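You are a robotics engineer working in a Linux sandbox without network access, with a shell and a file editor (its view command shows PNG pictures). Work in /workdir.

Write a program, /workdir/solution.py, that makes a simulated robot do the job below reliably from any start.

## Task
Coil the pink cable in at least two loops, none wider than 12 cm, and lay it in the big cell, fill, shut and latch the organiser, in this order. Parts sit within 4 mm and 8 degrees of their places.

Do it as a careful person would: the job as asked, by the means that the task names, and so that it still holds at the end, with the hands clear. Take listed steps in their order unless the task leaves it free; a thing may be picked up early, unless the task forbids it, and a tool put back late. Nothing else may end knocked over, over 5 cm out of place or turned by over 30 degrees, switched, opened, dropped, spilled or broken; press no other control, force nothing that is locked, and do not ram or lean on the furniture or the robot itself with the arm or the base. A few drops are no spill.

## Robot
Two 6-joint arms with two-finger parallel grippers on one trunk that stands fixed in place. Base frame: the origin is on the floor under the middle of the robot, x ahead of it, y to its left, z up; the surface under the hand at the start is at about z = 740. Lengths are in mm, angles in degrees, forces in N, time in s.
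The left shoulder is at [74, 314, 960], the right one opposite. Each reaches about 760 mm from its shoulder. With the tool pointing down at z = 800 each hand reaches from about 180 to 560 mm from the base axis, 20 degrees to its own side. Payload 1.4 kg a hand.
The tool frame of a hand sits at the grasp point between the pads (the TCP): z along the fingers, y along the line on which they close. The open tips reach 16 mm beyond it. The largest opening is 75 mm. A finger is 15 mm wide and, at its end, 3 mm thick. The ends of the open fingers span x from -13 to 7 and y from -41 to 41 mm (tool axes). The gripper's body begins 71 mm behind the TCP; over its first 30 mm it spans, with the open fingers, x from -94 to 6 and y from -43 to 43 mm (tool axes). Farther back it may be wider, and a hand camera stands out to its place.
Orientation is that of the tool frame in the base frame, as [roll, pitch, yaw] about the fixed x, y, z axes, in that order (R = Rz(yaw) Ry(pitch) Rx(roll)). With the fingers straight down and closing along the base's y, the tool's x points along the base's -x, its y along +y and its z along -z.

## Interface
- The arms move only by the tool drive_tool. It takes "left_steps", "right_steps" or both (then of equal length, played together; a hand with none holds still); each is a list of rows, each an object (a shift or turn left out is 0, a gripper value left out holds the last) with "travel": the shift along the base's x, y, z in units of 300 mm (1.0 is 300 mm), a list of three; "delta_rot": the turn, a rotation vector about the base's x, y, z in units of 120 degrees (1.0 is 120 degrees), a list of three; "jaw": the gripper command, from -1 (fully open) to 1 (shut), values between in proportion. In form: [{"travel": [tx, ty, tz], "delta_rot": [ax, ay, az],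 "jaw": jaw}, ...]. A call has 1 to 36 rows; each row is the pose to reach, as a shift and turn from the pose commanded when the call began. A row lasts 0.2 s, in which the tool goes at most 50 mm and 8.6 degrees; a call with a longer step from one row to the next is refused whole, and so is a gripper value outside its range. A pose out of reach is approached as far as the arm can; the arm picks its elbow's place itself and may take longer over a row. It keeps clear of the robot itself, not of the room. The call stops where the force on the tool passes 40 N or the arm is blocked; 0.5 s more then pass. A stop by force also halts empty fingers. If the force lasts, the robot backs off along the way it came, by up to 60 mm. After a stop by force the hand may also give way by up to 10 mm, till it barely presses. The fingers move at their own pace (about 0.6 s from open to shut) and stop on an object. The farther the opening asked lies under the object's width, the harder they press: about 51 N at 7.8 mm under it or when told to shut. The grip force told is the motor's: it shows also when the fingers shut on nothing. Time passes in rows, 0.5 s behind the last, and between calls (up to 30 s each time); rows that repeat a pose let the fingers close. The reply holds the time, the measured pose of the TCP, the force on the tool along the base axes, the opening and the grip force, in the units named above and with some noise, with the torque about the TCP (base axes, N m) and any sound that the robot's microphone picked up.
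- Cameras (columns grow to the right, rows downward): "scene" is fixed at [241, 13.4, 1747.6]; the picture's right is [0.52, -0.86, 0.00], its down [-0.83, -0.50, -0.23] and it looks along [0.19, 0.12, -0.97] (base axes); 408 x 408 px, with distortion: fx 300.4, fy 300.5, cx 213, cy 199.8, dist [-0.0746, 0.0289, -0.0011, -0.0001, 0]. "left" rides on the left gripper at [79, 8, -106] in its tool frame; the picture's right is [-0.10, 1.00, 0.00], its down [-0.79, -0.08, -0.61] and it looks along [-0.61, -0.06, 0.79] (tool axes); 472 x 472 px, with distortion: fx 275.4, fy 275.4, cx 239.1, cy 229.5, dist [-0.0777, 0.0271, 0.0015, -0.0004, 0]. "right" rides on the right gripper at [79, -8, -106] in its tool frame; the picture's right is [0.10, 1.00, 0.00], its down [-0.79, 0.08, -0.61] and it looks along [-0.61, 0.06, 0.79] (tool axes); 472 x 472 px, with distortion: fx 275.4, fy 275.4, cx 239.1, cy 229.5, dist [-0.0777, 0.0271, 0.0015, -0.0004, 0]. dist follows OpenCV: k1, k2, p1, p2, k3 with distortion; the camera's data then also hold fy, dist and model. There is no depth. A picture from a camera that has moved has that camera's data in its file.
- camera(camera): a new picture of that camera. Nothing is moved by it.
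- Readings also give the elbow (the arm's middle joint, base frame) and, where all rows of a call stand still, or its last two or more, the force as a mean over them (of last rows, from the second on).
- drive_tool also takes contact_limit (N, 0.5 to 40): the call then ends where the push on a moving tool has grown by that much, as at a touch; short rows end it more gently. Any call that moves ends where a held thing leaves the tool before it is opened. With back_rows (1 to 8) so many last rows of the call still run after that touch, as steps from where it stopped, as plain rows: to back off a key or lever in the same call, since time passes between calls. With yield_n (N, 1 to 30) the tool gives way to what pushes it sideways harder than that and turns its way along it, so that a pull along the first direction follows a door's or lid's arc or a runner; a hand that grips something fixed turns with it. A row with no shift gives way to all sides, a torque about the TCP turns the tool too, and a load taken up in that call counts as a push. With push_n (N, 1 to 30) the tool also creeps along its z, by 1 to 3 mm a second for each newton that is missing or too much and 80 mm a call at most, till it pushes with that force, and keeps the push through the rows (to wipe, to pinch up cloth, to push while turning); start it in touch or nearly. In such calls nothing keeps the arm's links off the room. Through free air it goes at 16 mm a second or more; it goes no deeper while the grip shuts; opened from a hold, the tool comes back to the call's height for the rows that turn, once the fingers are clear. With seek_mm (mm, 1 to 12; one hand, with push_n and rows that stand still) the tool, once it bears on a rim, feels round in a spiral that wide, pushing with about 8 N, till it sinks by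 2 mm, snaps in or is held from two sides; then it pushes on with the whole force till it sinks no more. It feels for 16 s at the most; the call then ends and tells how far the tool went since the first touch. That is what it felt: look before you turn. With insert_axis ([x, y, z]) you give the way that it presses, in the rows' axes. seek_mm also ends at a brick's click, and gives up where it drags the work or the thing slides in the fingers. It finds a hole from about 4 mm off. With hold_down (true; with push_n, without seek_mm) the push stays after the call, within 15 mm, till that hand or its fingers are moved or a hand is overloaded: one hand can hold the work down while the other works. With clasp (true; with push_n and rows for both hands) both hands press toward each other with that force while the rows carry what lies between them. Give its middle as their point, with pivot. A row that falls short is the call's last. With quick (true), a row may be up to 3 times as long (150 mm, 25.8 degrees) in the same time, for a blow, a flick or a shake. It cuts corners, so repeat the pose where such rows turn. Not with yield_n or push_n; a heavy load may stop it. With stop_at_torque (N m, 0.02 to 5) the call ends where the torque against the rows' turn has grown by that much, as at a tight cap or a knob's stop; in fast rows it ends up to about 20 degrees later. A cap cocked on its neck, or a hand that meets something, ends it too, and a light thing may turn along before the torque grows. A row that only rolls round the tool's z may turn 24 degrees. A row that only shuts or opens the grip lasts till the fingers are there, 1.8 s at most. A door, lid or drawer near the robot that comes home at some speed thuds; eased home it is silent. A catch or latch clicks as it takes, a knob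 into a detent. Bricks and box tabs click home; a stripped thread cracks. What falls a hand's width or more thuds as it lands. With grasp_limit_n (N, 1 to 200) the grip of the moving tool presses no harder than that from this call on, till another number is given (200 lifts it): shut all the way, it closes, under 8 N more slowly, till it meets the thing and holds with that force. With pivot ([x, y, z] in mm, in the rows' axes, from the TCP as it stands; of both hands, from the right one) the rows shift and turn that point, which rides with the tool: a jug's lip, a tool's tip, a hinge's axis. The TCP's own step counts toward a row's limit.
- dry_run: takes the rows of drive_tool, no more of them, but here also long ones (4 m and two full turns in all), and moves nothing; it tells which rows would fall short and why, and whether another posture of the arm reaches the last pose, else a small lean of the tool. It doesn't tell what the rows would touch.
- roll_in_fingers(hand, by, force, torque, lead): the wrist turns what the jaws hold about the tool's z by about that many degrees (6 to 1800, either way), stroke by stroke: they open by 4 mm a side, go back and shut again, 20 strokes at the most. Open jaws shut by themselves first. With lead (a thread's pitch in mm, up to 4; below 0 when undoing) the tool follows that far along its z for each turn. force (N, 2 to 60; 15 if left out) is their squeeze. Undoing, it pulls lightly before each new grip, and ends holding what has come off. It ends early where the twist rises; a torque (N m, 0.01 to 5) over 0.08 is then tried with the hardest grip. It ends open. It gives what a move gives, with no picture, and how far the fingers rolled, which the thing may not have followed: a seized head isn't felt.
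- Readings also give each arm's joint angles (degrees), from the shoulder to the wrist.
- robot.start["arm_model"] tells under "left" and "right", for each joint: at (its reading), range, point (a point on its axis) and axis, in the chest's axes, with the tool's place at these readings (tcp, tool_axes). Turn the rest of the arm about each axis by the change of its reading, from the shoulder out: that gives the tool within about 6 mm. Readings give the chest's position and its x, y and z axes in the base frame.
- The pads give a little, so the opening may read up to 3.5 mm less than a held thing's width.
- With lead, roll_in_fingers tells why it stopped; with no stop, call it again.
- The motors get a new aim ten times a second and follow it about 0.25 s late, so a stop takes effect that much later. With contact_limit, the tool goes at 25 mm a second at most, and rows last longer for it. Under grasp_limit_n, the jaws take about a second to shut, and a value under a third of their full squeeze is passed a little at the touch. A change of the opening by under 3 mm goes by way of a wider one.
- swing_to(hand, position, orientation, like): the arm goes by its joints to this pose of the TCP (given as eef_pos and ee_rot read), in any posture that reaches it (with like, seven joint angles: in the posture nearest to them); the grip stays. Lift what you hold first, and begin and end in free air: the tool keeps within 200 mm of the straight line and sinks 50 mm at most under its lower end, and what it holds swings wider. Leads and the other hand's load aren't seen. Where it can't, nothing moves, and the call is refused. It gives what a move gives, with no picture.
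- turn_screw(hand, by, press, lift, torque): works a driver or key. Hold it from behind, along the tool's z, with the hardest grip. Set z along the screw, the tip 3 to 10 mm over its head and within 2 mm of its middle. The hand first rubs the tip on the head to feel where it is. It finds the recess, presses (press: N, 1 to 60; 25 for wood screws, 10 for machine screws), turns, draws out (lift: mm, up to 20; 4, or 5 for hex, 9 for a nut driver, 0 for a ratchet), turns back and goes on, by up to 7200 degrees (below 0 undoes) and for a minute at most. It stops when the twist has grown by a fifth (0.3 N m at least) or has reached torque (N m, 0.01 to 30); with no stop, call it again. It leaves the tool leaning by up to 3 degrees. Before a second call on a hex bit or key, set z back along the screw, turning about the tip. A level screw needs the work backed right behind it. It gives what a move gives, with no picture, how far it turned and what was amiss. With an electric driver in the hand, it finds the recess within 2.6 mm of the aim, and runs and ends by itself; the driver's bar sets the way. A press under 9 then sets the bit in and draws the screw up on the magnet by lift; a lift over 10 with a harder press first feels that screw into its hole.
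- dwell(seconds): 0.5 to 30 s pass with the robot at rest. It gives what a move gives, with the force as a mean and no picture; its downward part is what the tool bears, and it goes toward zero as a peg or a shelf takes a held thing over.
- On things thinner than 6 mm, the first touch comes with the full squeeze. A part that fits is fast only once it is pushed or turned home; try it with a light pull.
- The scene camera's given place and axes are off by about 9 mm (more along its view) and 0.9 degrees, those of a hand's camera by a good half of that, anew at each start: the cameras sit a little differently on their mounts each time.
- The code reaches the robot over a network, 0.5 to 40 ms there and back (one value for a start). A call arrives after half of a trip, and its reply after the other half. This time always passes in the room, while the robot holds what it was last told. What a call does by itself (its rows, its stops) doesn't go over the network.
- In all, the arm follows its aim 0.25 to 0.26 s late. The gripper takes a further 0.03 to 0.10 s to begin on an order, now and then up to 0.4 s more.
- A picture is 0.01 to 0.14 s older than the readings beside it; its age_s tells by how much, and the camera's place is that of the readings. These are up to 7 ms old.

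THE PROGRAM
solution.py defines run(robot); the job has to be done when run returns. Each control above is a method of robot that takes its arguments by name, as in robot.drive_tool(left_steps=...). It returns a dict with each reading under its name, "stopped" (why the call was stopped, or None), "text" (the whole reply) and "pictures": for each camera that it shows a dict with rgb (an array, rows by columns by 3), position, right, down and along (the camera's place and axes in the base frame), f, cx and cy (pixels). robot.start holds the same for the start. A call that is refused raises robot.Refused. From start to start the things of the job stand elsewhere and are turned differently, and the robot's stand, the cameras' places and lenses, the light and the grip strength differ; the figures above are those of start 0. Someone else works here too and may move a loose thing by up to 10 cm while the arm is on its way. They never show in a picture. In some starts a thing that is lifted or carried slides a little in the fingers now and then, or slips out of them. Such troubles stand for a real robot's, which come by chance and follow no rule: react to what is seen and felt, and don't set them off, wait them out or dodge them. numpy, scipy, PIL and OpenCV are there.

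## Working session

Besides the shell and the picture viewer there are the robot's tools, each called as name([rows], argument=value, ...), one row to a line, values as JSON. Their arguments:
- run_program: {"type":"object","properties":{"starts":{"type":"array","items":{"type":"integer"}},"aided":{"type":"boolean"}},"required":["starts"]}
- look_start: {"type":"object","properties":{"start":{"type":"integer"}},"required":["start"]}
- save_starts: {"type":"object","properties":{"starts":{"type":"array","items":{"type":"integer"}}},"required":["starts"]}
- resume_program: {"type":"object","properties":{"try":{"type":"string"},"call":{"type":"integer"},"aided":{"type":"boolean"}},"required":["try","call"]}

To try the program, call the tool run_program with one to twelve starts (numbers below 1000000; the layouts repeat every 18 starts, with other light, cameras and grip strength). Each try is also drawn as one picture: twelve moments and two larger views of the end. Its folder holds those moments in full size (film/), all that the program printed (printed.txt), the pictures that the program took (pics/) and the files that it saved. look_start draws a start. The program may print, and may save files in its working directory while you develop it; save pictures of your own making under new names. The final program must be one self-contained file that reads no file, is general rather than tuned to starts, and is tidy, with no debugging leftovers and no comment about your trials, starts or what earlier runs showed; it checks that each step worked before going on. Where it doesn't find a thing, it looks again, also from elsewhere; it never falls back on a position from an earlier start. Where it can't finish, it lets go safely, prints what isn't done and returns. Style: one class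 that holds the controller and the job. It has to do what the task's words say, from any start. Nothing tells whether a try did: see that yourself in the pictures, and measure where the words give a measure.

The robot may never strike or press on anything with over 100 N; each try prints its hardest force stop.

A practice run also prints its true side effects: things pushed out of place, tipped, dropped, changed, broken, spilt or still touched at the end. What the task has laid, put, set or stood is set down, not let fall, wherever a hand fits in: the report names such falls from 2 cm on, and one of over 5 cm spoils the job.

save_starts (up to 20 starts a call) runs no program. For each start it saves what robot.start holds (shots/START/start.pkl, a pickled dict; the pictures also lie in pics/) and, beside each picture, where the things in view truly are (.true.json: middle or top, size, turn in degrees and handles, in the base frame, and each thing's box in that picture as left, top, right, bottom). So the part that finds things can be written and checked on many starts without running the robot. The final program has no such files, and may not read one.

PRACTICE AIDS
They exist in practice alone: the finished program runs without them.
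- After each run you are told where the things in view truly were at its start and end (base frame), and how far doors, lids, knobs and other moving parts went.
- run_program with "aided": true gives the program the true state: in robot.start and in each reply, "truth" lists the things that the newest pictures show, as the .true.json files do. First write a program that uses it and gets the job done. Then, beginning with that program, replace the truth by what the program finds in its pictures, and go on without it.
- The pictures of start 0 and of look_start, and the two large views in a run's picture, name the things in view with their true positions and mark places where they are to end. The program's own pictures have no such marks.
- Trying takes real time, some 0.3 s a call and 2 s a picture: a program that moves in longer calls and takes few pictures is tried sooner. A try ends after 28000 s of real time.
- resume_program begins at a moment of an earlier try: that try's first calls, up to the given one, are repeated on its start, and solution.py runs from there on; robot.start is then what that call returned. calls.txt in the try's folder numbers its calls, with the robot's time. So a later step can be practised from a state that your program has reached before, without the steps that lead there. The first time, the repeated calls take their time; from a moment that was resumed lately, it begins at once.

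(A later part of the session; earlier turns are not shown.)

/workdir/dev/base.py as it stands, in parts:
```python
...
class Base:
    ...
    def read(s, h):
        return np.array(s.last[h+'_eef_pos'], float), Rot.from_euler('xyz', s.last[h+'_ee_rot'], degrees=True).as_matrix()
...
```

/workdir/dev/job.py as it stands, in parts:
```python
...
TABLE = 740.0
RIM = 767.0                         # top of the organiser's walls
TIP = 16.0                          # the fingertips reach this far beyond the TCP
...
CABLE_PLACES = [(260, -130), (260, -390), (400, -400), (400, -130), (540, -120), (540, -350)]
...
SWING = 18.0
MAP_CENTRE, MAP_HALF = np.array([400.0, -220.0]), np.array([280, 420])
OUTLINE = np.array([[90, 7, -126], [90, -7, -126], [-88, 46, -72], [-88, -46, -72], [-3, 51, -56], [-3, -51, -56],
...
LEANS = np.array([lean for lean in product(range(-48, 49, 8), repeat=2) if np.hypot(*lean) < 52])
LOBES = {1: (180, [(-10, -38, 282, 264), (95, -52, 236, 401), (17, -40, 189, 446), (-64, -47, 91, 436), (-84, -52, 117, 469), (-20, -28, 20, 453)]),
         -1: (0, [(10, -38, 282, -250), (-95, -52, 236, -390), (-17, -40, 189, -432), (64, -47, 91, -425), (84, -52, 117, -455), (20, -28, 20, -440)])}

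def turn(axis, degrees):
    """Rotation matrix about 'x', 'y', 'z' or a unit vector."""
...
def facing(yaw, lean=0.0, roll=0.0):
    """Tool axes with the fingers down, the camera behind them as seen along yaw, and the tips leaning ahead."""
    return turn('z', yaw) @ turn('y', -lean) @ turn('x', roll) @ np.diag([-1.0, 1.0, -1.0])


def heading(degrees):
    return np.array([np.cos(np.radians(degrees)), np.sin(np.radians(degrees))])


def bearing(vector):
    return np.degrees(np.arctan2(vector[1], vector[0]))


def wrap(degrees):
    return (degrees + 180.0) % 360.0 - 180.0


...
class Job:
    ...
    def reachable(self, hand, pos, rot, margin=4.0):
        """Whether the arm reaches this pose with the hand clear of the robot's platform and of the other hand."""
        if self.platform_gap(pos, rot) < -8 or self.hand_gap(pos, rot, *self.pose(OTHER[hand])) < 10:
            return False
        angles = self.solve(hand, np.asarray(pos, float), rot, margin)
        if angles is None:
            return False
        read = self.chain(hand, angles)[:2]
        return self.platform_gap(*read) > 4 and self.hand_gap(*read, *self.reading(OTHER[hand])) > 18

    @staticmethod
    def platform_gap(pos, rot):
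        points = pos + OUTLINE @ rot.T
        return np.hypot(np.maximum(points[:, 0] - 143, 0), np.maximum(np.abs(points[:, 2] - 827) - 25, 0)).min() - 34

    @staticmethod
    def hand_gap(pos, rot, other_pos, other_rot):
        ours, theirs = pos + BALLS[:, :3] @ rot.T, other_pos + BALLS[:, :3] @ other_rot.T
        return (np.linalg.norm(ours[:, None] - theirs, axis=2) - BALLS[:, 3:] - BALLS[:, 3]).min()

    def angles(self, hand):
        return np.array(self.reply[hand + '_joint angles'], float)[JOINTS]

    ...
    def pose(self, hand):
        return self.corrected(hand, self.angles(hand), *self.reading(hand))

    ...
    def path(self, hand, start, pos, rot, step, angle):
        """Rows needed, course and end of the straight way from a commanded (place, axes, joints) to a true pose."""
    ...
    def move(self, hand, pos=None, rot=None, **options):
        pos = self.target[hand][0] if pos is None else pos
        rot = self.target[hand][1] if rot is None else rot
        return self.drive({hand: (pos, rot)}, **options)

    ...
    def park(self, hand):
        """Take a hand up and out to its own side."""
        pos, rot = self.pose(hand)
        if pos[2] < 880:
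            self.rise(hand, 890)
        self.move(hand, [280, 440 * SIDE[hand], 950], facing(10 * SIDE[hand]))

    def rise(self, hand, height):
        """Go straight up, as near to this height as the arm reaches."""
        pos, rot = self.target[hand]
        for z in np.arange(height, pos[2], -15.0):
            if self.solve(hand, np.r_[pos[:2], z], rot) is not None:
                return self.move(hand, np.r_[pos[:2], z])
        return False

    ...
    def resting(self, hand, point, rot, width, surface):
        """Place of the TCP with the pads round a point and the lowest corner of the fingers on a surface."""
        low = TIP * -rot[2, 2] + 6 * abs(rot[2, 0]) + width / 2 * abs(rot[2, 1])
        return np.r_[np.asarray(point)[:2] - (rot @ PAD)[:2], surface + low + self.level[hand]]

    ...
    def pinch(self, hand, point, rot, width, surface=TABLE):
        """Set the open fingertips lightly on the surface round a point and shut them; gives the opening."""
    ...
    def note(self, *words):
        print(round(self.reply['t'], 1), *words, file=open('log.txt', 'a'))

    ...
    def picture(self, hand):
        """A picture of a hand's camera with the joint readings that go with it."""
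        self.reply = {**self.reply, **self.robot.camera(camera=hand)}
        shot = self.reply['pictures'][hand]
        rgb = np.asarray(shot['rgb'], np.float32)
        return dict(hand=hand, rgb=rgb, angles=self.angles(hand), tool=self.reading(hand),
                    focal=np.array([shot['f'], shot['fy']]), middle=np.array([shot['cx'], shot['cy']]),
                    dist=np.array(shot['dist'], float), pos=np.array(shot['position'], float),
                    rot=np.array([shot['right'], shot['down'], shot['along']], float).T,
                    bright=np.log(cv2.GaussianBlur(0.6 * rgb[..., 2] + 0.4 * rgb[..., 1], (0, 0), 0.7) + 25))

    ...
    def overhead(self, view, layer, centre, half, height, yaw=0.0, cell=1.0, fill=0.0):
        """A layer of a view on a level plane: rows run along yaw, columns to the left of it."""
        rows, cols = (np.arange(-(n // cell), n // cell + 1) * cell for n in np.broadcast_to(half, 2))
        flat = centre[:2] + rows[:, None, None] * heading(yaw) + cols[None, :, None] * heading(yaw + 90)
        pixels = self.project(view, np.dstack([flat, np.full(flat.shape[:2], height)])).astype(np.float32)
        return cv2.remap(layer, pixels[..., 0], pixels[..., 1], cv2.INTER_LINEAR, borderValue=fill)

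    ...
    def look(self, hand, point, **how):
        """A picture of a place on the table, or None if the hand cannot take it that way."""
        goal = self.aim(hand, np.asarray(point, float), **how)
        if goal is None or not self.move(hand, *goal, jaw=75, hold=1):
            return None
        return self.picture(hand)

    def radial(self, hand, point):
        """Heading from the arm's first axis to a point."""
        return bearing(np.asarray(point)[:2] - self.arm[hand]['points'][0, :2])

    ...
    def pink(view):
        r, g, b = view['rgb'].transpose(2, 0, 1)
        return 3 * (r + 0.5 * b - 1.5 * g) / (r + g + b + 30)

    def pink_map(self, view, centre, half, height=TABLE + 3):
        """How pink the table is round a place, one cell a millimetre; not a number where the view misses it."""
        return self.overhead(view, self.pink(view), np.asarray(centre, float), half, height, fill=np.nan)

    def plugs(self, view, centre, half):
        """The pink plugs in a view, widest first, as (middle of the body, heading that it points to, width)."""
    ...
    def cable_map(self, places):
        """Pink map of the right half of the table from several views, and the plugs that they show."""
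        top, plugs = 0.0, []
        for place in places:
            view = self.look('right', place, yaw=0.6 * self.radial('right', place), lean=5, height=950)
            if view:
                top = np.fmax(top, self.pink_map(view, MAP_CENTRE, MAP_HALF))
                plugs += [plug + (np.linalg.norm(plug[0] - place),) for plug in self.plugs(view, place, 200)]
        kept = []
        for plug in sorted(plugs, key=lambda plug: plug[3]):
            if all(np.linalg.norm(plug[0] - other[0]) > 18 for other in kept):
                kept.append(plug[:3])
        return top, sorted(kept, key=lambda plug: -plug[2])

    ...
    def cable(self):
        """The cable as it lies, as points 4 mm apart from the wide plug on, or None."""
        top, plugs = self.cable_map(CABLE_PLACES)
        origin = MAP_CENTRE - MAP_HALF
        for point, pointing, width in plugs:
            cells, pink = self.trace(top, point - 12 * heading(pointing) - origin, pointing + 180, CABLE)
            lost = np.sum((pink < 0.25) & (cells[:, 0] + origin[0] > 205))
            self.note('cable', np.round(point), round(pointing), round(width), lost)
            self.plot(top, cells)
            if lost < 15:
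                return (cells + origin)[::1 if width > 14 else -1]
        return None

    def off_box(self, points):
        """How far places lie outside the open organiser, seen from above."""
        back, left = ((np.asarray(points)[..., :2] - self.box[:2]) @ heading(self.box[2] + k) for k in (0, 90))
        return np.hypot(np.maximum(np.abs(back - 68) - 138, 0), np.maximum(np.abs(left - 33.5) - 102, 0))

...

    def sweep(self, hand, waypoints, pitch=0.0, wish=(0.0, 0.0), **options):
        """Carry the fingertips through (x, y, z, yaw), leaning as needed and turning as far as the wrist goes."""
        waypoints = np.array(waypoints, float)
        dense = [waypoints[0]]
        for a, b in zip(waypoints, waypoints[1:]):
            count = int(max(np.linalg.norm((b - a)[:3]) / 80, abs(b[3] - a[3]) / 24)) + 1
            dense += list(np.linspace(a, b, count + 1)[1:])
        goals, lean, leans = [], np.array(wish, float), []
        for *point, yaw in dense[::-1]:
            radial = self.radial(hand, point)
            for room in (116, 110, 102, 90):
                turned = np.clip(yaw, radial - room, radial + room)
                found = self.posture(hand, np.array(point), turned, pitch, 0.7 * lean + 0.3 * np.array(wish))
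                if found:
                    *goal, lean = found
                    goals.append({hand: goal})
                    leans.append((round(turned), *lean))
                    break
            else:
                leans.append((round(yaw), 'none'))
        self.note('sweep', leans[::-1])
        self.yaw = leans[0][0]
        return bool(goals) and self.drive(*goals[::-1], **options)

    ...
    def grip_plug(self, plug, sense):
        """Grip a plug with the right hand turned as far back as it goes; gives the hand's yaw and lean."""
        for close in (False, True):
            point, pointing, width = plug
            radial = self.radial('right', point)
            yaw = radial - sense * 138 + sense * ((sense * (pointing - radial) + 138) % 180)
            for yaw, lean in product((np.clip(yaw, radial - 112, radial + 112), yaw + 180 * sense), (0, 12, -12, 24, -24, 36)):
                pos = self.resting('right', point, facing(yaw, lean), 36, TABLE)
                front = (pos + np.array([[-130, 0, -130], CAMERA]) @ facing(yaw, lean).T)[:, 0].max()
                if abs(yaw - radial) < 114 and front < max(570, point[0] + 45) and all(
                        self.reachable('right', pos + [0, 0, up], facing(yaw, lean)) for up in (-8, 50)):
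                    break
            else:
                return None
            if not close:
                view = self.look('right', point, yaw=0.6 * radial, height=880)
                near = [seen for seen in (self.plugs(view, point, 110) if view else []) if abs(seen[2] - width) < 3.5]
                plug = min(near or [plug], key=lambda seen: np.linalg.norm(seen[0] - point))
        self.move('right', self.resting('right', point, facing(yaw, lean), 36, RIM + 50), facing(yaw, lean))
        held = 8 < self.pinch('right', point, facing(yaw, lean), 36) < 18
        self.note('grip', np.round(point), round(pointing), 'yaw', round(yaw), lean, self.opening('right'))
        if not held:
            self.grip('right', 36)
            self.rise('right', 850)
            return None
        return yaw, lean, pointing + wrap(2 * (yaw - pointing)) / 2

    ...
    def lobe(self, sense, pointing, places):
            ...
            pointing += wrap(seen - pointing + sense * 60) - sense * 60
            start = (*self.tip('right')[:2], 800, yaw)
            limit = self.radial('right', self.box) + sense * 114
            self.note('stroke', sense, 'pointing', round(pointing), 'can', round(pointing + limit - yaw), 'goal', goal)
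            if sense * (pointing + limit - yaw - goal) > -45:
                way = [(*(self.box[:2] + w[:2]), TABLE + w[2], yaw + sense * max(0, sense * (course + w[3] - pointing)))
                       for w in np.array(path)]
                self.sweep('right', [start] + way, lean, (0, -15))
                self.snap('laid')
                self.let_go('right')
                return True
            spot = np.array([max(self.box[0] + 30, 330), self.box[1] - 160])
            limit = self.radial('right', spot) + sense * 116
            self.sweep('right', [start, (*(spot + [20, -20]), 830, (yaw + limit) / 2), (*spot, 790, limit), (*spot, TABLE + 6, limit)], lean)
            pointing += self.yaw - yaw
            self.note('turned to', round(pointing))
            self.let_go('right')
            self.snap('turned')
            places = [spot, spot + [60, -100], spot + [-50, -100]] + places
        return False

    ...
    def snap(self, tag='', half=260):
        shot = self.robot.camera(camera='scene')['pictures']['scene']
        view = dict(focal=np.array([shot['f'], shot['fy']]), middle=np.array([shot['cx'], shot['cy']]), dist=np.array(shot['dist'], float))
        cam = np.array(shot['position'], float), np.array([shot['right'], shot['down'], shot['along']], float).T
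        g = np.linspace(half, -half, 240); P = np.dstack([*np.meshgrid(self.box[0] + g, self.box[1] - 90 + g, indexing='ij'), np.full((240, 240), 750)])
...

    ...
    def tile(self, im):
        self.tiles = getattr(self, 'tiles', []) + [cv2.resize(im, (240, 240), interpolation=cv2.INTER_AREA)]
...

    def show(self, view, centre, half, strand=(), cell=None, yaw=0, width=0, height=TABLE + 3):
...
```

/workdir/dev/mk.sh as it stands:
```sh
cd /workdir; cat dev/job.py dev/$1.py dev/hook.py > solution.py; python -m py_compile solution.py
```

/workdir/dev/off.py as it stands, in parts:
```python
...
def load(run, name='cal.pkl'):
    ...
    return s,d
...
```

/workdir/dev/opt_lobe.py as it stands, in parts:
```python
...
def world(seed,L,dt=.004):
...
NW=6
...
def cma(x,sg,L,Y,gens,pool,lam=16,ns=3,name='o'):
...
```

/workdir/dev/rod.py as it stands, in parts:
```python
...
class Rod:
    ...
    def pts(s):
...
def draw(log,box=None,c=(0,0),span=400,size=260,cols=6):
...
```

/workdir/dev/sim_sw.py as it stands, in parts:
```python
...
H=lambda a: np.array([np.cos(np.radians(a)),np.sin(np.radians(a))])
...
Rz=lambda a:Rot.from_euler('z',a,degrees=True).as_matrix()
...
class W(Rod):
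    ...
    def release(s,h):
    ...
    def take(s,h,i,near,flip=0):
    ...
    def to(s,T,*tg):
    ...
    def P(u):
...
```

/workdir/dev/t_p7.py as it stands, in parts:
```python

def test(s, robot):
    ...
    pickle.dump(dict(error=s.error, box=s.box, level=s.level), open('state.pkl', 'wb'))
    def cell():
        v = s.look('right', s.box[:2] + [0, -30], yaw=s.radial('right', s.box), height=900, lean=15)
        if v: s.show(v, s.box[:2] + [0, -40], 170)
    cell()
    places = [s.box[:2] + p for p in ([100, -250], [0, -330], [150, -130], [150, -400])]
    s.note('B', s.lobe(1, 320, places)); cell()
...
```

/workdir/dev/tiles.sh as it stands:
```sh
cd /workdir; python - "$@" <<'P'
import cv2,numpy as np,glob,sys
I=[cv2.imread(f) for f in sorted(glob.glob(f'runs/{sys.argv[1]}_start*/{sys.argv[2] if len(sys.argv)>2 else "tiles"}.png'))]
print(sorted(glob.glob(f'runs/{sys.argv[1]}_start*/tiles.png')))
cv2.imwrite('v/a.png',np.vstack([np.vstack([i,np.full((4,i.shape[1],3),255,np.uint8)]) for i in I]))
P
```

View /workdir/v/a.png

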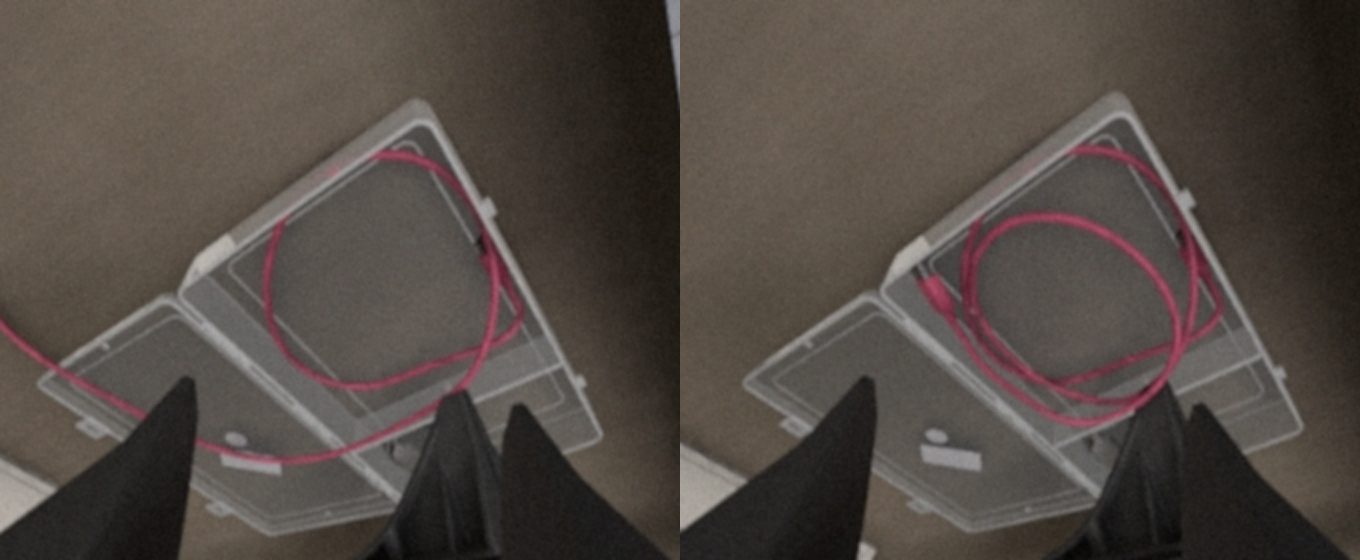

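```bash
cd /workdir; cat > dev/opt2.py <<'E'
import sys,time,pickle; sys.path.insert(0,'/workdir/dev')
from sim_sw import *
import opt_lobe as O
from scipy.spatial.distance import pdist
KIND=sys.argv[1]; SGN=1 if KIND=='B' else -1; Y,Y1,YMIN={'B':(503,309,245),'A':(442,283,219)}[KIND]; NW=7; L=440
def unpack(x): return x[:4],x[4:].reshape(NW,4)
def run(x,seed,L,Y,log=False):
    s,g=O.world(seed//2*4+(seed&1)*2+(KIND=='A'),L); A,Wp=unpack(x); ea=np.r_[g.normal(0,4,2),g.normal(0,2)]; eh=np.r_[g.normal(0,4,2),g.normal(0,2)]; dy=g.uniform(-14,14)
    hy=180+g.normal(0,5); ld=H(270-18*SGN+g.uniform(-40,40)); lean=lambda z:g.uniform(10,28)*ld
    s.to(.7,(0,np.r_[0,A[0],A[1]]+ea,hy,40*H(hy-90)),(1,[A[2]+20,A[3]-20,80],180+Y1*.7,[0,0])); s.to(.5,(1,[A[2],A[3],45],180+Y1+dy)); s.to(.2,(1,[A[2],A[3],6],180+Y1+dy))
    s.release(1); s.run(.35); y0=s.take(1,s.n+1,180+Y1-50,180); s.gap[1]=10 if KIND=='A' else 8; c0=s.st[1][:3].copy()
    if log: s.snap('%d'%(y0-180))
    s.up(1,50,.15)
    for j,w in enumerate(Wp):
        s.to(.7 if j==0 else .45,(1,w[:3]+eh,180+Y+dy-max(w[3],0),lean(w[2])))
        if log and j>0: s.snap(j)
    s.run(.05); s.release(1); s.run(.45); P=s.pts()
    if not np.isfinite(P).all(): return 100,[]
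    Q=P[3:,:2]@Rz(s.box[2])[:2,:2]; out=np.maximum(np.abs(Q)-[60,64],0).max(1); z=P[3:,2]
    a=np.unwrap(np.arctan2(P[:,1],P[:,0])); turn=(a[-1]-a[0])/2/np.pi; r=np.linalg.norm(P[:-1,:2],axis=1); wd=pdist(P[:-1,:2]).max()
    c=min(9,np.sqrt(out.max())+.1*out.mean()+3*(out.max()>5))+.1*np.maximum(z[3:]-20,0).mean()+.04*max(0,z[3:].max()-25)+5*max(0,1.3-turn)+.06*np.clip(r.max()-56,0,25)+.05*max(0,22-r.min())
    c+=.1*np.clip(wd-110,0,30)+.03*max(0,YMIN+15-(y0-180))+.03*max(0,c0[1]+115)
    if log: s.snap('%.1f t%.2f w%d'%(c,turn,wd))
    return c,[(t,P,Hh,s.box[2]) for t,P,Hh in s.log]
def limits(x):
    A,Wp=unpack(x); p=max(0,29-A[1])+max(0,A[0]-56)+max(0,40-A[0]); wx=lambda w:SGN*w[0]*.951-w[1]*.309; wy=lambda w:SGN*w[0]*.309+w[1]*.951
    p+=max(0,20-wx(A[2:]))*.3+max(0,wy(A[2:])+140)*.3+max(0,wx(A[2:])-130)*.3
    for j,w in enumerate(Wp):
        p+=max(0,w[2]-300)*.2+max(0,-w[3])*.3+max(0,np.hypot(w[0],w[1])-150)*.2+max(0,(-15 if w[2]<170 else -70)-wx(w))*.3+max(0,wx(w)-110)*.3
        if w[2]<220: p+=max(0,w[1]-(A[0]-60))*.3
        p+=max(0,(14 if np.hypot(w[0],w[1])<42 else 45)-w[2])*.5
    p+=max(0,Wp[-1,2]-22)*.5+max(0,np.hypot(*Wp[-1,:2])-40)*.5
    return p*.3
O.run,O.limits=run,limits
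X0={'B':np.r_[52,30,-10,-170, 6,-58,300,220, 41,-119,263,75, 38,-38,213,44, 4,-73,135,100, -12,-105,76,5, -12,-70,60,5, -7,-28,22,12.],
    'A':np.r_[52,30,-20,-160, -10,-45,282,200, 80,-60,236,50, 17,-40,189,15, -64,-47,91,20, -90,-40,117,0, -50,-35,60,0, -20,-28,20,5.]}[KIND]
SG=np.r_[4,3,25,20,np.tile([20,20,22,28],6),12,10,3,10.]
if __name__=='__main__':
    gens=int(sys.argv[2]); name=sys.argv[3]; x=pickle.load(open(f'/workdir/v/{sys.argv[4]}.pkl','rb')) if len(sys.argv)>4 else X0
    with Pool(2) as pool:
        if gens: x=O.cma(x,SG*(float(sys.argv[5]) if len(sys.argv)>5 else 1),L,Y,gens,pool,ns=4,name=name)
        R=pool.starmap(run,[(x,k,L,Y,True) for k in range(30)]); print(*[r[1][-1][0] for r in R],sep=' | '); print(np.round(x[:4])); print(np.round(x[4:]).reshape(-1,4))
        ims=[draw([l[:3] for l in r[1]],box=np.array([0,0,r[1][0][3]]),span=260,size=110,cols=8) for r in R[:10]]
        cv2.imwrite(f'/workdir/v/{name}.png',np.vstack([np.hstack(ims[i:i+2]) for i in range(0,len(ims),2)]))
E
export OMP_NUM_THREADS=1; (nohup nice -n 19 python dev/opt2.py B 50 pB > v/pB.txt 2>&1; nohup nice -n 19 python dev/opt2.py A 50 pA > v/pA.txt 2>&1) > /dev/null 2>&1 &
cd /workdir; python - <<'E'
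s=open('dev/job.py').read()
a=s.index("    def off_box(self"); b=s.index("    def sweep(self")
s=s[:a]+'''    def local(self, points):
        """How far places lie behind and to the left of the middle of the big cell."""
        return tuple((np.asarray(points)[..., :2] - self.box[:2]) @ heading(self.box[2] + k) for k in (0, 90))

    def off_box(self, points):
        """How far places lie outside the open organiser, seen from above."""
        back, left = self.local(points)
        return np.hypot(np.maximum(np.abs(back - 68) - 138, 0), np.maximum(np.abs(left - 33.5) - 102, 0))

    def in_cell(self, points):
        """How far places lie inside the walls of the big cell."""
        back, left = self.local(points)
        return np.minimum(61 - np.abs(back), 65 - np.abs(left))

    def draped(self, points):
        """The likely height of cable that lies over these places."""
        return np.interp(self.off_box(points), (10, 110), (RIM + 3, TABLE + 3))

    def clears_box(self, pos, rot, width):
        """Whether the fingers, open this wide, keep off the organiser."""
        edge = np.vstack([np.linspace([x0, side * (width / 2 + 3), TIP], [x1, side * 43, -71], 12)
                          for x0, x1 in ((-13, -94), (7, 7)) for side in (-1, 1)])
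        points = pos + edge @ rot.T
        return np.all((self.off_box(points) > 8) | (self.in_cell(points) > 5) | (points[:, 2] > RIM + 8))

    def strand_grip(self, hand, line, indices, leans, yaws):
        """The first of these points of the cable that a hand can pinch cleanly, with the yaw, lean and roll for it."""
        for k in indices:
            others = np.delete(line, slice(max(k - 9, 0), k + 10), 0)
            if np.linalg.norm(others - line[k], axis=1).min() < 24:
                continue
            surface = RIM - 8 if self.in_cell(line[k]) > 0 else TABLE
            for (lean, roll), flip in product(leans, (180, 0)):
                yaw = wrap(bearing(line[k + 3] - line[k - 3]) + flip)
                rot = facing(yaw, lean, roll)
                pos = self.resting(hand, line[k], rot, 26, surface)
                if yaws[0] < yaw < yaws[1] and (flip or hand == 'right') and self.clears_box(pos, rot, 26) and all(
                        self.reachable(hand, pos + [0, 0, up], rot, 6) for up in (-8, 50)):
                    return k, yaw, lean, roll
        return None

    def locate_strand(self, hand, point, course):
        """Place in space and heading of the strand near a point, from a view on either side of it, or None."""
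        views = [self.look(hand, point, yaw=course, roll=roll, height=880) for roll in (-16, 16)]
        if None in views:
            return None
        best = (0.0,)
        for height, swing in product(np.arange(TABLE + 3, 815, 2.5), np.arange(-20, 21, 4.0)):
            first, second = (self.overhead(view, view['pink'], point, (14, 22), height, course + swing).clip(0, 0.8)
                             for view in views)
            match = ndi.uniform_filter1d(np.minimum(first, second).mean(0), 3) - 0.003 * np.abs(np.arange(-22, 23))
            if match.max() > best[0]:
                best = match.max(), np.r_[point + (match.argmax() - 22) * heading(course + swing + 90), height], course + swing
        self.note('strand', point, round(course), best)
        return best[1:] if best[0] > 0.3 else None

    def pinch_strand(self, hand, point, yaw, lean, roll):
        """Pinch the bare cable, on the table or where it spans the big cell; False if it is not found there."""
        rot = facing(yaw, lean, roll)
        if self.in_cell(point) < 0:
            self.approach(hand, self.resting(hand, point, rot, 26, TABLE), rot)
            self.pinch(hand, point, rot, 26)
            return True
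        found = self.locate_strand(hand, point, yaw)
        if found is None:
            return False
        pos = self.resting(hand, found[0], rot, 26, max(found[0][2] - 8, TABLE + 3))
        self.approach(hand, pos, rot, jaw=26)
        self.move(hand, pos + [0, 0, 25], rot, step=25)
        lag = np.clip(self.pose(hand)[0] - self.target[hand][0], -8, 8)
        self.move(hand, pos - lag, step=15, hold=1)
        self.note('air pinch', self.pose(hand)[0] - pos)
        self.move(hand, jaw=0, hold=3)
        return True

    def approach(self, hand, pos, rot, **options):
        """Go to a place above a pose, clear of all that lies on the table."""
        for up in (100, 80, 65, 50):
            if self.reachable(hand, pos + [0, 0, up], rot, 1):
                break
        return self.move(hand, pos + [0, 0, up], rot, **options)

    def take_middle(self):
        """Get the middle of the cable into the left fingers, after the right has laid it across the big cell."""
        for attempt in range(6):
            line = self.cable()
            if line is None:
                continue
            middle = len(line) // 2
            self.park('right')
            outward = middle + np.array(sorted(range(-8, 9), key=abs))
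            grip = self.strand_grip('left', line, outward, [(-12, 0), (0, 0), (-12, -8), (0, -8)], (-55, 62))
            if grip:
                k, *angles = grip
                self.note('middle', k - middle, line[k], np.round(angles))
                if self.pinch_strand('left', line[k], *angles):
                    return angles[1]
                self.park('left')
            else:
                self.fetch(line)
        return None

    def fetch(self, line):
        """Swing the cable about its plugs with the right hand, so that its middle comes to lie across the big cell."""
        middle = len(line) // 2
        swing = np.clip(wrap(190 - bearing(line[middle + 8] - line[middle - 8])), -120, 45)
        outward = middle + np.array(sorted(range(-55, 20), key=lambda k: abs(k) * (1 + (k > 0))))
        grip = self.strand_grip('right', line, outward, [(0, 0), (15, 0), (-15, 0), (30, 0), (-30, 0)],
                                (-65 - 0.7 * swing, 160 - swing))
        if grip is None:
            return self.note('no fetch grip')
        k, yaw, lean, _ = grip
        spot = self.box[:2] + [0, 12] + turn('z', swing)[:2, :2] @ (line[k] - line[middle])
        self.note('fetch', line[middle], k - middle, line[k], round(yaw), lean, spot, round(swing))
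        if self.pinch_strand('right', line[k], yaw, lean, 0):
            self.sweep('right', [(*line[k], 810, yaw), (*(spot + [10, 15]), 880, yaw + swing),
                                 (*spot, self.draped(spot) + 5, yaw + swing)], lean)
            self.grip('right', 26)
            self.rise('right', 860)

'''+s[b:]
s=s.replace("np.dstack([flat, np.full(flat.shape[:2], height)])","np.dstack([flat, height(flat) if callable(height) else np.full(flat.shape[:2], height)])")
s=s.replace("self.pink_map(view, MAP_CENTRE, MAP_HALF))","self.pink_map(view, MAP_CENTRE, MAP_HALF, self.draped))")
s=s.replace("""                    bright=np.log(""","""                    pink=3 * (rgb @ np.float32([1, -1.5, 0.5])) / (rgb.sum(2) + 30),
                    bright=np.log(""")
a=s.index("    @staticmethod\n    def pink(view)"); b=s.index("    def pink_map(")
s=s[:a]+s[b:]
s=s.replace("self.pink(view)","view['pink']")
s=s.replace("top, plugs = self.cable_map(CABLE_PLACES)","top, plugs = self.cable_map(CABLE_PLACES + [self.box[:2] + [20, 0]])")
s=s.replace("MAP_CENTRE, MAP_HALF = np.array([400.0, -220.0]), np.array([280, 420])","MAP_CENTRE, MAP_HALF = np.array([400.0, -180.0]), np.array([280, 460])")
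s=s.replace("        self.move('right', self.resting('right', point, facing(yaw, lean), 36, RIM + 50), facing(yaw, lean))\n","        self.approach('right', self.resting('right', point, facing(yaw, lean), 36, TABLE), facing(yaw, lean))\n")
s=s.replace("                self.snap('laid')\n","").replace("            self.snap('turned')\n","")
s=s.replace("""                near = [seen for seen in (self.plugs(view, point, 110)""","""                if view: self.show(view, np.array(point), 120)
                near = [seen for seen in (self.plugs(view, point, 110)""")
s=s.replace("        self.note('sweep', leans[::-1])\n","        self.note('sweep', [l for l in leans[::-1] if l[1] == 'none' or np.hypot(*l[1:]) > 28], leans[-1], leans[0])\n")
s=s.replace("(1, [(-10, -38, 282, 264)","XX")
a=s.index("LOBES = {"); b=s.index("         -1: (0, [")
s=s[:a]+"LOBES = {1: (180, [(6, -58, 300, 277), (41, -119, 263, 430), (38, -38, 213, 459), (4, -73, 135, 395), (-12, -105, 76, 503), (-7, -28, 22, 491)]),\n"+s[b:]
open('dev/job.py','w').write(s)
s=open('dev/t_p7.py').read()
s=s.replace("""    def cell():
        v = s.look('right', s.box[:2] + [0, -30], yaw=s.radial('right', s.box), height=900, lean=15)
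        if v: s.show(v, s.box[:2] + [0, -40], 170)
    cell()
""","""    def cell():
        v = s.look('right', s.box[:2] + [0, -10], yaw=s.radial('right', s.box), height=900, lean=5)
        if v: s.show(v, s.box[:2], 110, height=TABLE + 14)
""")
open('dev/t_p7.py','w').write(s)
E
sh dev/mk.sh t_p7; cat > dev/l.sh <<'E'
cd /workdir; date; for d in runs/$1_*; do echo "== $d"; grep -v -e ' pinch [lr]' -e ' box' -e '^  *[~^]' -e 'sweep \[\]' $d/log.txt | sed 's/, /,/g; s/  */ /g' | cut -c1-${2:-170}; done; sh dev/tiles.sh $1 >/dev/null
E
```

```text
(no output)
```

run_program(starts=[4,8,13,2,9,11], aided=true)

```text
start 4: the program ran to its end; ended at 260 s after 179 calls; force stops 1, the hardest at 40 N; side effects: guest lead is still touched; picture: runs/047_start4/film.png
truly, at the start (base frame, mm): pink cable middle [302.0, -409.0, 742.0]; big cell top [332.0, -38.0, 742.0], turned -90.0 degrees; guest cable organiser middle [330.0, -5.0, 753.0], turned -90.0 degrees; strapped white cable middle [363.0, 62.0, 752.0], turned -90.0 degrees; strapped white cable middle [431.0, 209.0, 750.0], turned 94.0 degrees; wide pink plug middle [448.0, -336.0, 744.0], turned -74.0 degrees; organiser lid middle [462.0, -4.0, 751.0], turned to 188.4 degrees (shut 0.0, open 200.0); small pink plug middle [464.0, -394.0, 743.0], turned -74.0 degrees; leaflet middle [710.0, -20.0, 873.0], turned -85.0 degrees
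truly, at the end (base frame, mm): pink cable middle [335.0, -48.0, 759.0]; big cell top [332.0, -38.0, 742.0], turned -90.0 degrees; guest cable organiser middle [330.0, -5.0, 753.0], turned -90.0 degrees; strapped white cable middle [363.0, 62.0, 752.0], turned -90.0 degrees; strapped white cable middle [431.0, 209.0, 750.0], turned 94.0 degrees; small pink plug middle [358.0, -11.0, 748.0], turned -59.0 degrees; wide pink plug middle [380.0, -73.0, 754.0], turned -170.0 degrees; organiser lid middle [462.0, -4.0, 751.0], turned to 188.4 degrees (shut 0.0, open 200.0); leaflet middle [710.0, -20.0, 873.0], turned -85.0 degrees
truly, parts that move: organiser lid turns from 0 (shut) to 200 (open) degrees: 188.4 at the start, 188.4 to 188.4 on the way, 188.4 at the end; left organiser latch turns from 0 (shut) to 110 (open) degrees: 88 at the start, 88 to 88.2 on the way, 88.2 at the end; right organiser latch turns from 0 (shut) to 110 (open) degrees: 88 at the start, 88 to 88 on the way, 88 at the end

start 8: the program ran to its end; ended at 153 s after 124 calls; force stops 0; side effects: none; picture: runs/047_start8/film.png
truly, at the start (base frame, mm): pink cable middle [297.0, -239.0, 742.0]; big cell top [295.0, -10.0, 742.0], turned -89.0 degrees; guest cable organiser middle [293.0, 24.0, 753.0], turned -89.0 degrees; strapped white cable middle [325.0, 91.0, 752.0], turned -89.0 degrees; strapped white cable middle [456.0, 313.0, 750.0], turned -127.0 degrees; wide pink plug middle [427.0, -209.0, 744.0], turned -94.0 degrees; small pink plug middle [423.0, -269.0, 743.0], turned -94.0 degrees; organiser lid middle [425.0, 25.0, 751.0], turned to 188.4 degrees (shut 0.0, open 200.0); leaflet middle [688.0, 48.0, 873.0], turned -91.0 degrees
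truly, at the end (base frame, mm): pink cable middle [297.0, -239.0, 742.0]; big cell top [295.0, -10.0, 742.0], turned -89.0 degrees; guest cable organiser middle [293.0, 24.0, 753.0], turned -89.0 degrees; strapped white cable middle [325.0, 91.0, 752.0], turned -89.0 degrees; strapped white cable middle [456.0, 313.0, 750.0], turned -127.0 degrees; small pink plug middle [423.0, -269.0, 743.0], turned -94.0 degrees; wide pink plug middle [427.0, -209.0, 744.0], turned -94.0 degrees
truly, parts that move: organiser lid turns from 0 (shut) to 200 (open) degrees: 188.4 at the start, 188.4 to 188.4 on the way, 188.4 at the end; left organiser latch turns from 0 (shut) to 110 (open) degrees: 88 at the start, 88 to 88 on the way, 88 at the end; right organiser latch turns from 0 (shut) to 110 (open) degrees: 88 at the start, 88 to 88 on the way, 88 at the end

start 13: the program ran to its end; ended at 153 s after 120 calls; force stops 0; side effects: none; picture: runs/047_start13/film.png
truly, at the start (base frame, mm): pink cable middle [277.0, -136.0, 742.0]; big cell top [363.0, 90.0, 742.0], turned -100.0 degrees; guest cable organiser middle [366.0, 123.0, 753.0], turned -100.0 degrees; strapped white cable middle [410.0, 183.0, 752.0], turned -100.0 degrees; strapped white cable middle [439.0, 411.0, 750.0], turned 117.0 degrees; small pink plug middle [364.0, -117.0, 743.0], turned -127.0 degrees; wide pink plug middle [401.0, -70.0, 744.0], turned -127.0 degrees; organiser lid middle [497.0, 101.0, 751.0], turned to 188.4 degrees (shut 0.0, open 200.0)
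truly, at the end (base frame, mm): pink cable middle [277.0, -136.0, 742.0]; big cell top [363.0, 90.0, 742.0], turned -100.0 degrees; guest cable organiser middle [366.0, 123.0, 753.0], turned -100.0 degrees; strapped white cable middle [410.0, 183.0, 752.0], turned -100.0 degrees; strapped white cable middle [439.0, 411.0, 750.0], turned 117.0 degrees; small pink plug middle [364.0, -117.0, 743.0], turned -127.0 degrees; wide pink plug middle [401.0, -70.0, 744.0], turned -127.0 degrees; organiser lid middle [497.0, 101.0, 751.0], turned to 188.4 degrees (shut 0.0, open 200.0)
truly, parts that move: organiser lid turns from 0 (shut) to 200 (open) degrees: 188.4 at the start, 188.4 to 188.4 on the way, 188.4 at the end; left organiser latch turns from 0 (shut) to 110 (open) degrees: 88 at the start, 88 to 88 on the way, 88 at the end; right organiser latch turns from 0 (shut) to 110 (open) degrees: 88 at the start, 88 to 88 on the way, 88 at the end

start 2: the program ran to its end; ended at 198 s after 150 calls; force stops 0; side effects: none; picture: runs/047_start2/film.png
truly, at the start (base frame, mm): pink cable middle [352.0, -336.0, 742.0]; big cell top [382.0, 11.0, 742.0], turned -81.0 degrees; guest cable organiser middle [375.0, 43.0, 753.0], turned -81.0 degrees; strapped white cable middle [397.0, 115.0, 752.0], turned -81.0 degrees; strapped white cable middle [335.0, 274.0, 750.0], turned -89.0 degrees; organiser lid middle [505.0, 65.0, 751.0], turned to 188.4 degrees (shut 0.0, open 200.0); wide pink plug middle [490.0, -249.0, 744.0], turned -68.0 degrees; small pink plug middle [512.0, -305.0, 743.0], turned -68.0 degrees; leaflet middle [709.0, -5.0, 873.0], turned -105.0 degrees
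truly, at the end (base frame, mm): pink cable middle [454.0, -123.0, 751.0]; big cell top [382.0, 11.0, 742.0], turned -81.0 degrees; guest cable organiser middle [375.0, 43.0, 753.0], turned -81.0 degrees; strapped white cable middle [397.0, 115.0, 752.0], turned -81.0 degrees; small pink plug middle [525.0, -314.0, 743.0], turned -154.0 degrees; wide pink plug middle [503.0, -216.0, 744.0], turned -161.0 degrees
truly, parts that move: organiser lid turns from 0 (shut) to 200 (open) degrees: 188.4 at the start, 188.4 to 188.4 on the way, 188.4 at the end; left organiser latch turns from 0 (shut) to 110 (open) degrees: 88 at the start, 88 to 88 on the way, 88 at the end; right organiser latch turns from 0 (shut) to 110 (open) degrees: 88 at the start, 88 to 88 on the way, 88 at the end

start 9: the program ran to its end; ended at 299 s after 189 calls; force stops 0; side effects: guest lead is still touched; picture: runs/047_start9/film.png
truly, at the start (base frame, mm): pink cable middle [311.0, -261.0, 742.0]; big cell top [240.0, 100.0, 742.0], turned -124.0 degrees; guest cable organiser middle [258.0, 129.0, 753.0], turned -124.0 degrees; strapped white cable middle [323.0, 165.0, 752.0], turned -124.0 degrees; strapped white cable middle [355.0, 325.0, 750.0], turned 33.0 degrees; right organiser latch middle [396.0, -33.0, 743.0], turned to 88.0 degrees (shut 0.0, open 110.0); organiser lid middle [367.0, 55.0, 751.0], turned to 188.4 degrees (shut 0.0, open 200.0); wide pink plug middle [451.0, -177.0, 744.0], turned -70.0 degrees
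truly, at the end (base frame, mm): pink cable middle [234.0, 76.0, 760.0]; big cell top [262.0, 140.0, 742.0], turned -124.0 degrees; guest cable organiser middle [279.0, 168.0, 753.0], turned -124.0 degrees; strapped white cable middle [346.0, 206.0, 752.0], turned -125.0 degrees; strapped white cable middle [355.0, 325.0, 750.0], turned 33.0 degrees; small pink plug middle [282.0, 123.0, 748.0], turned 104.0 degrees; wide pink plug middle [279.0, 92.0, 770.0], turned -111.0 degrees; organiser lid middle [388.0, 94.0, 751.0], turned to 188.4 degrees (shut 0.0, open 200.0); right organiser latch middle [417.0, 6.0, 743.0], turned to 88.2 degrees (shut 0.0, open 110.0); left organiser latch middle [480.0, 99.0, 743.0], turned to 88.2 degrees (shut 0.0, open 110.0)
truly, parts that move: right organiser latch turns from 0 (shut) to 110 (open) degrees: 88 at the start, 88 to 88.2 on the way, 88.2 at the end; organiser lid turns from 0 (shut) to 200 (open) degrees: 188.4 at the start, 188.4 to 188.5 on the way, 188.4 at the end; left organiser latch turns from 0 (shut) to 110 (open) degrees: 88 at the start, 88 to 88.2 on the way, 88.2 at the end

start 11: the program ran to its end; ended at 273 s after 225 calls; force stops 0; side effects: guest lead is still touched; picture: runs/047_start11/film.png
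truly, at the start (base frame, mm): pink cable middle [318.0, -271.0, 742.0]; big cell top [419.0, -26.0, 742.0], turned -69.0 degrees; guest cable organiser middle [405.0, 4.0, 753.0], turned -69.0 degrees; strapped white cable middle [413.0, 79.0, 752.0], turned -69.0 degrees; strapped white cable middle [382.0, 204.0, 750.0], turned -165.0 degrees; wide pink plug middle [417.0, -241.0, 744.0], turned -120.0 degrees; small pink plug middle [387.0, -293.0, 743.0], turned -120.0 degrees; organiser lid middle [529.0, 51.0, 751.0], turned to 188.4 degrees (shut 0.0, open 200.0); leaflet middle [721.0, -126.0, 873.0], turned -91.0 degrees
truly, at the end (base frame, mm): pink cable middle [421.0, -122.0, 765.0]; big cell top [419.0, -26.0, 742.0], turned -69.0 degrees; guest cable organiser middle [405.0, 4.0, 753.0], turned -69.0 degrees; strapped white cable middle [413.0, 79.0, 752.0], turned -69.0 degrees; strapped white cable middle [382.0, 204.0, 750.0], turned -165.0 degrees; organiser lid middle [529.0, 51.0, 751.0], turned to 188.4 degrees (shut 0.0, open 200.0); small pink plug middle [470.0, -127.0, 746.0], turned -76.0 degrees; wide pink plug middle [464.0, -163.0, 749.0], turned 148.0 degrees; leaflet middle [721.0, -126.0, 873.0], turned -91.0 degrees
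truly, parts that move: organiser lid turns from 0 (shut) to 200 (open) degrees: 188.4 at the start, 188.4 to 188.4 on the way, 188.4 at the end; left organiser latch turns from 0 (shut) to 110 (open) degrees: 88 at the start, 88 to 88.2 on the way, 88.2 at the end; right organiser latch turns from 0 (shut) to 110 (open) degrees: 88 at the start, 88 to 88.1 on the way, 88.1 at the end
```

```bash
cd /workdir; sh dev/l.sh 047; tail -3 v/pB.txt
```

```text
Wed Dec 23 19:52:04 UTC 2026
== runs/047_start11
63.2 cable [ 421. -224.] -27 16 0
65.8 fetch [ 250.4 -305. ] 0 [ 250.4 -305. ] 81 0 [419.6 1.7] -72
92.1 cable [ 459. -207.] -102 17 0
94.7 fetch [385.3 66.2] -27 [301. 1.] 58 30 [ 406.1 -104. ] 45
120.9 cable [ 455. -205.] 40 21 210
120.9 cable [ 423. -229.] -143 12 1
123.7 fetch [446.7 -8.2] 4 [462.2 -12.2] 158 -30 [408.4 -9.7] -120
137.3 cable [ 454. -205.] 40 21 12
140.1 middle 0 [436.8 -5.6] [-10. 0. 0.]
144.5 strand [436.8 -5.6] -10 (0.48337211227416993,array([437.4, 12.4,753. ]),-1.6419785132113702)
148.7 air pinch [-1.5 1.4 2.5]
151.1 anchor 42 0 0
154.7 anchor err [ 1. -1.2 1.6]
164.0 grip [ 422. -229.] -143 yaw 37 0 10.0
164.0 stroke 1 pointing 217 can 333 goal 689.0
167.5 turned to 314
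182.6 grip [ 450. -180.] -100 yaw -95 0 10.7
182.6 stroke 1 pointing 265 can 513 goal 689.0
190.3 turned to 494
205.0 grip [ 479. -120.] 102 yaw -78 0 4.8
218.8 grip [ 479. -115.] 106 yaw -74 0 4.8
232.6 grip [ 476. -114.] 105 yaw -75 0 4.8
234.7 B False
270.9 A False
== runs/047_start13
61.1 cable [385. -73.] -37 17 4
64.3 no fetch grip
78.8 cable [384. -72.] -37 17 4
82.0 no fetch grip
96.6 cable [384. -72.] -37 17 4
99.8 no fetch grip
114.3 cable [384. -73.] -37 17 3
117.5 no fetch grip
132.1 cable [384. -72.] -37 17 4
135.2 no fetch grip
149.7 cable [384. -72.] -36 17 5
152.9 no fetch grip
152.9 no middle
== runs/047_start2
65.9 cable [ 480. -258.] 22 16 0
68.7 fetch [ 242.8 -383.1] -32 [ 218.6 -260. ] 72 -30 [503. 19.6] -102
76.8 sweep [(-12,-24,-16),(-29,-32,-16),(-29,-24,-24),(-29,-24,-16)] (72,0,-8) (-29,-24,-16)
98.9 cable [ 497. -218.] -71 17 1
101.7 middle -6 [396.2 -29.2] [ 44. -12. 0.]
121.2 cable [ 497. -218.] -71 17 0
124.0 middle -6 [395.2 -30.9] [ 39. -12. -8.]
144.3 cable [ 498. -217.] -70 17 0
147.1 middle -6 [399.3 -29.8] [ 39. -12. -8.]
167.3 cable [ 497. -218.] -71 17 0
170.1 middle -7 [398.4 -29.1] [ 44. -12. 0.]
189.6 cable [ 497. -218.] -71 17 0
192.4 middle -8 [399.9 -29.1] [ 37. -12. 0.]
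198.2 no middle
== runs/047_start4
63.3 cable [ 453. -334.] 17 17 0
65.8 fetch [ 210.3 -441.2] -37 [ 208.2 -296.1] 52 -30 [483.9 -32.7] -96
68.3 short: 7 ["right hand out of reach,approached as far as the arm can: row 9 (row 9: the arm would meet the robot's body; short by 6.0 mm and 2.0 degrees)","right join
69.5 short: 59 ["right hand out of reach,approached as far as the arm can: row 1 (row 1: the arm would meet the robot's body; short by 30.0 mm and 1.0 degrees)","right jo
93.6 cable [ 487. -250.] -76 17 0
96.1 fetch [ 348.5 -100.1] 13 [ 314.5 -139.2] 54 30 [288.9 -32.2] -36
101.8 short: 5 ["right joints allow a turn about the tool's z of: [150.0,-90.0]",'stops so far: 1,the hardest at 40 N','stopped in row 5 (right hand): the force on the to
121.3 cable [ 487. -250.] -75 17 0
123.8 middle 0 [335.2 -10.3] [ 10. -12. 0.]
128.5 strand [335.2 -10.3] 10 (0.6802152218818664,array([334.9, -8.3,773. ]),10.439323377685326)
133.1 air pinch [ 0.7 -0.3 0.4]
135.5 anchor 42 0 -12
139.0 anchor err [-1. 0.8 -0.8]
149.4 grip [ 379. -235.] -79 yaw -79 0 9.9
149.4 stroke 1 pointing 281 can 518 goal 689.0
157.0 turned to 495
170.8 grip [ 378. -181.] 62 yaw 62 0 11.0
170.8 stroke 1 pointing 422 can 518 goal 689.0
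174.3 turned to 495
189.4 grip [ 379. -183.] 71 yaw -92 0 10.3
189.4 stroke 1 pointing 448 can 698 goal 689.0
205.9 B True
220.4 grip [ 487. -245.] -63 yaw 117 0 14.3
220.4 stroke -1 pointing -63 can -250 goal -422.0
228.1 turned to -277
243.6 grip [ 359. -183.] 153 yaw 133 0 15.0
243.6 stroke -1 pointing -227 can -430 goal -422.0
256.6 A True
== runs/047_start8
65.7 cable [ 419. -212.] -5 17 0
68.5 no fetch grip
82.7 cable [ 419. -212.] -4 16 0
85.5 no fetch grip
99.5 cable [ 419. -212.] -4 17 0
102.3 no fetch grip
116.3 cable [ 419. -212.] -4 16 0
119.1 no fetch grip
133.1 cable [ 419. -212.] -5 15 0
136.0 no fetch grip
150.1 cable [ 419. -212.] -4 15 0
153.0 no fetch grip
153.0 no middle
== runs/047_start9
82.7 cable [ 443. -173.] 19 16 0
85.8 fetch [ 208.8 -305.1] -40 [ 196.5 -152.8] 51 -30 [386.5 99.3] -101
114.7 cable [ 439. -137.] -46 17 2
117.8 fetch [260.3 -3.9] 8 [245.3 -32.2] 64 15 [203.3 110.6] -51
144.7 cable [ 440. -137.] -47 17 0
147.8 middle 5 [236.8 132. ] [ 10. -12. 0.]
151.5 strand [236.8 132. ] 10 (0.6996557922363281,array([236.6,133. ,770.5]),9.754160126183393)
155.4 air pinch [-0.4 0.3 -0.3]
157.9 anchor 42 -8 -12
161.4 anchor err [-0.1 -0. -0.7]
172.8 grip [326. -83.] -77 yaw -73 0 10.0
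172.8 stroke 1 pointing 287 can 541 goal 689.0
180.4 turned to 518
195.8 grip [325. -45.] 90 yaw -68 0 0.0
209.2 grip [324. -44.] 85 yaw 85 0 11.1
209.2 stroke 1 pointing 445 can 541 goal 689.0
212.8 turned to 518
228.1 grip [333. -43.] 94 yaw -69 0 10.8
228.1 stroke 1 pointing 471 can 721 goal 689.0
228.1 sweep [(149,24,-16)] (-69,0,-16) (149,24,-16)
244.9 B True
259.6 grip [ 438. -120.] -48 yaw 132 0 14.4
259.6 stroke -1 pointing -48 can -227 goal -422.0
267.3 turned to -254
282.5 grip [316. -53.] 168 yaw 156 0 15.1
282.5 stroke -1 pointing -204 can -407 goal -422.0
295.4 A True
34 med 6.72 best 3.84 lim 0.04
35 med 4.26 best 3.88 lim 0.00
36 med 4.08 best 3.96 lim 0.00
```

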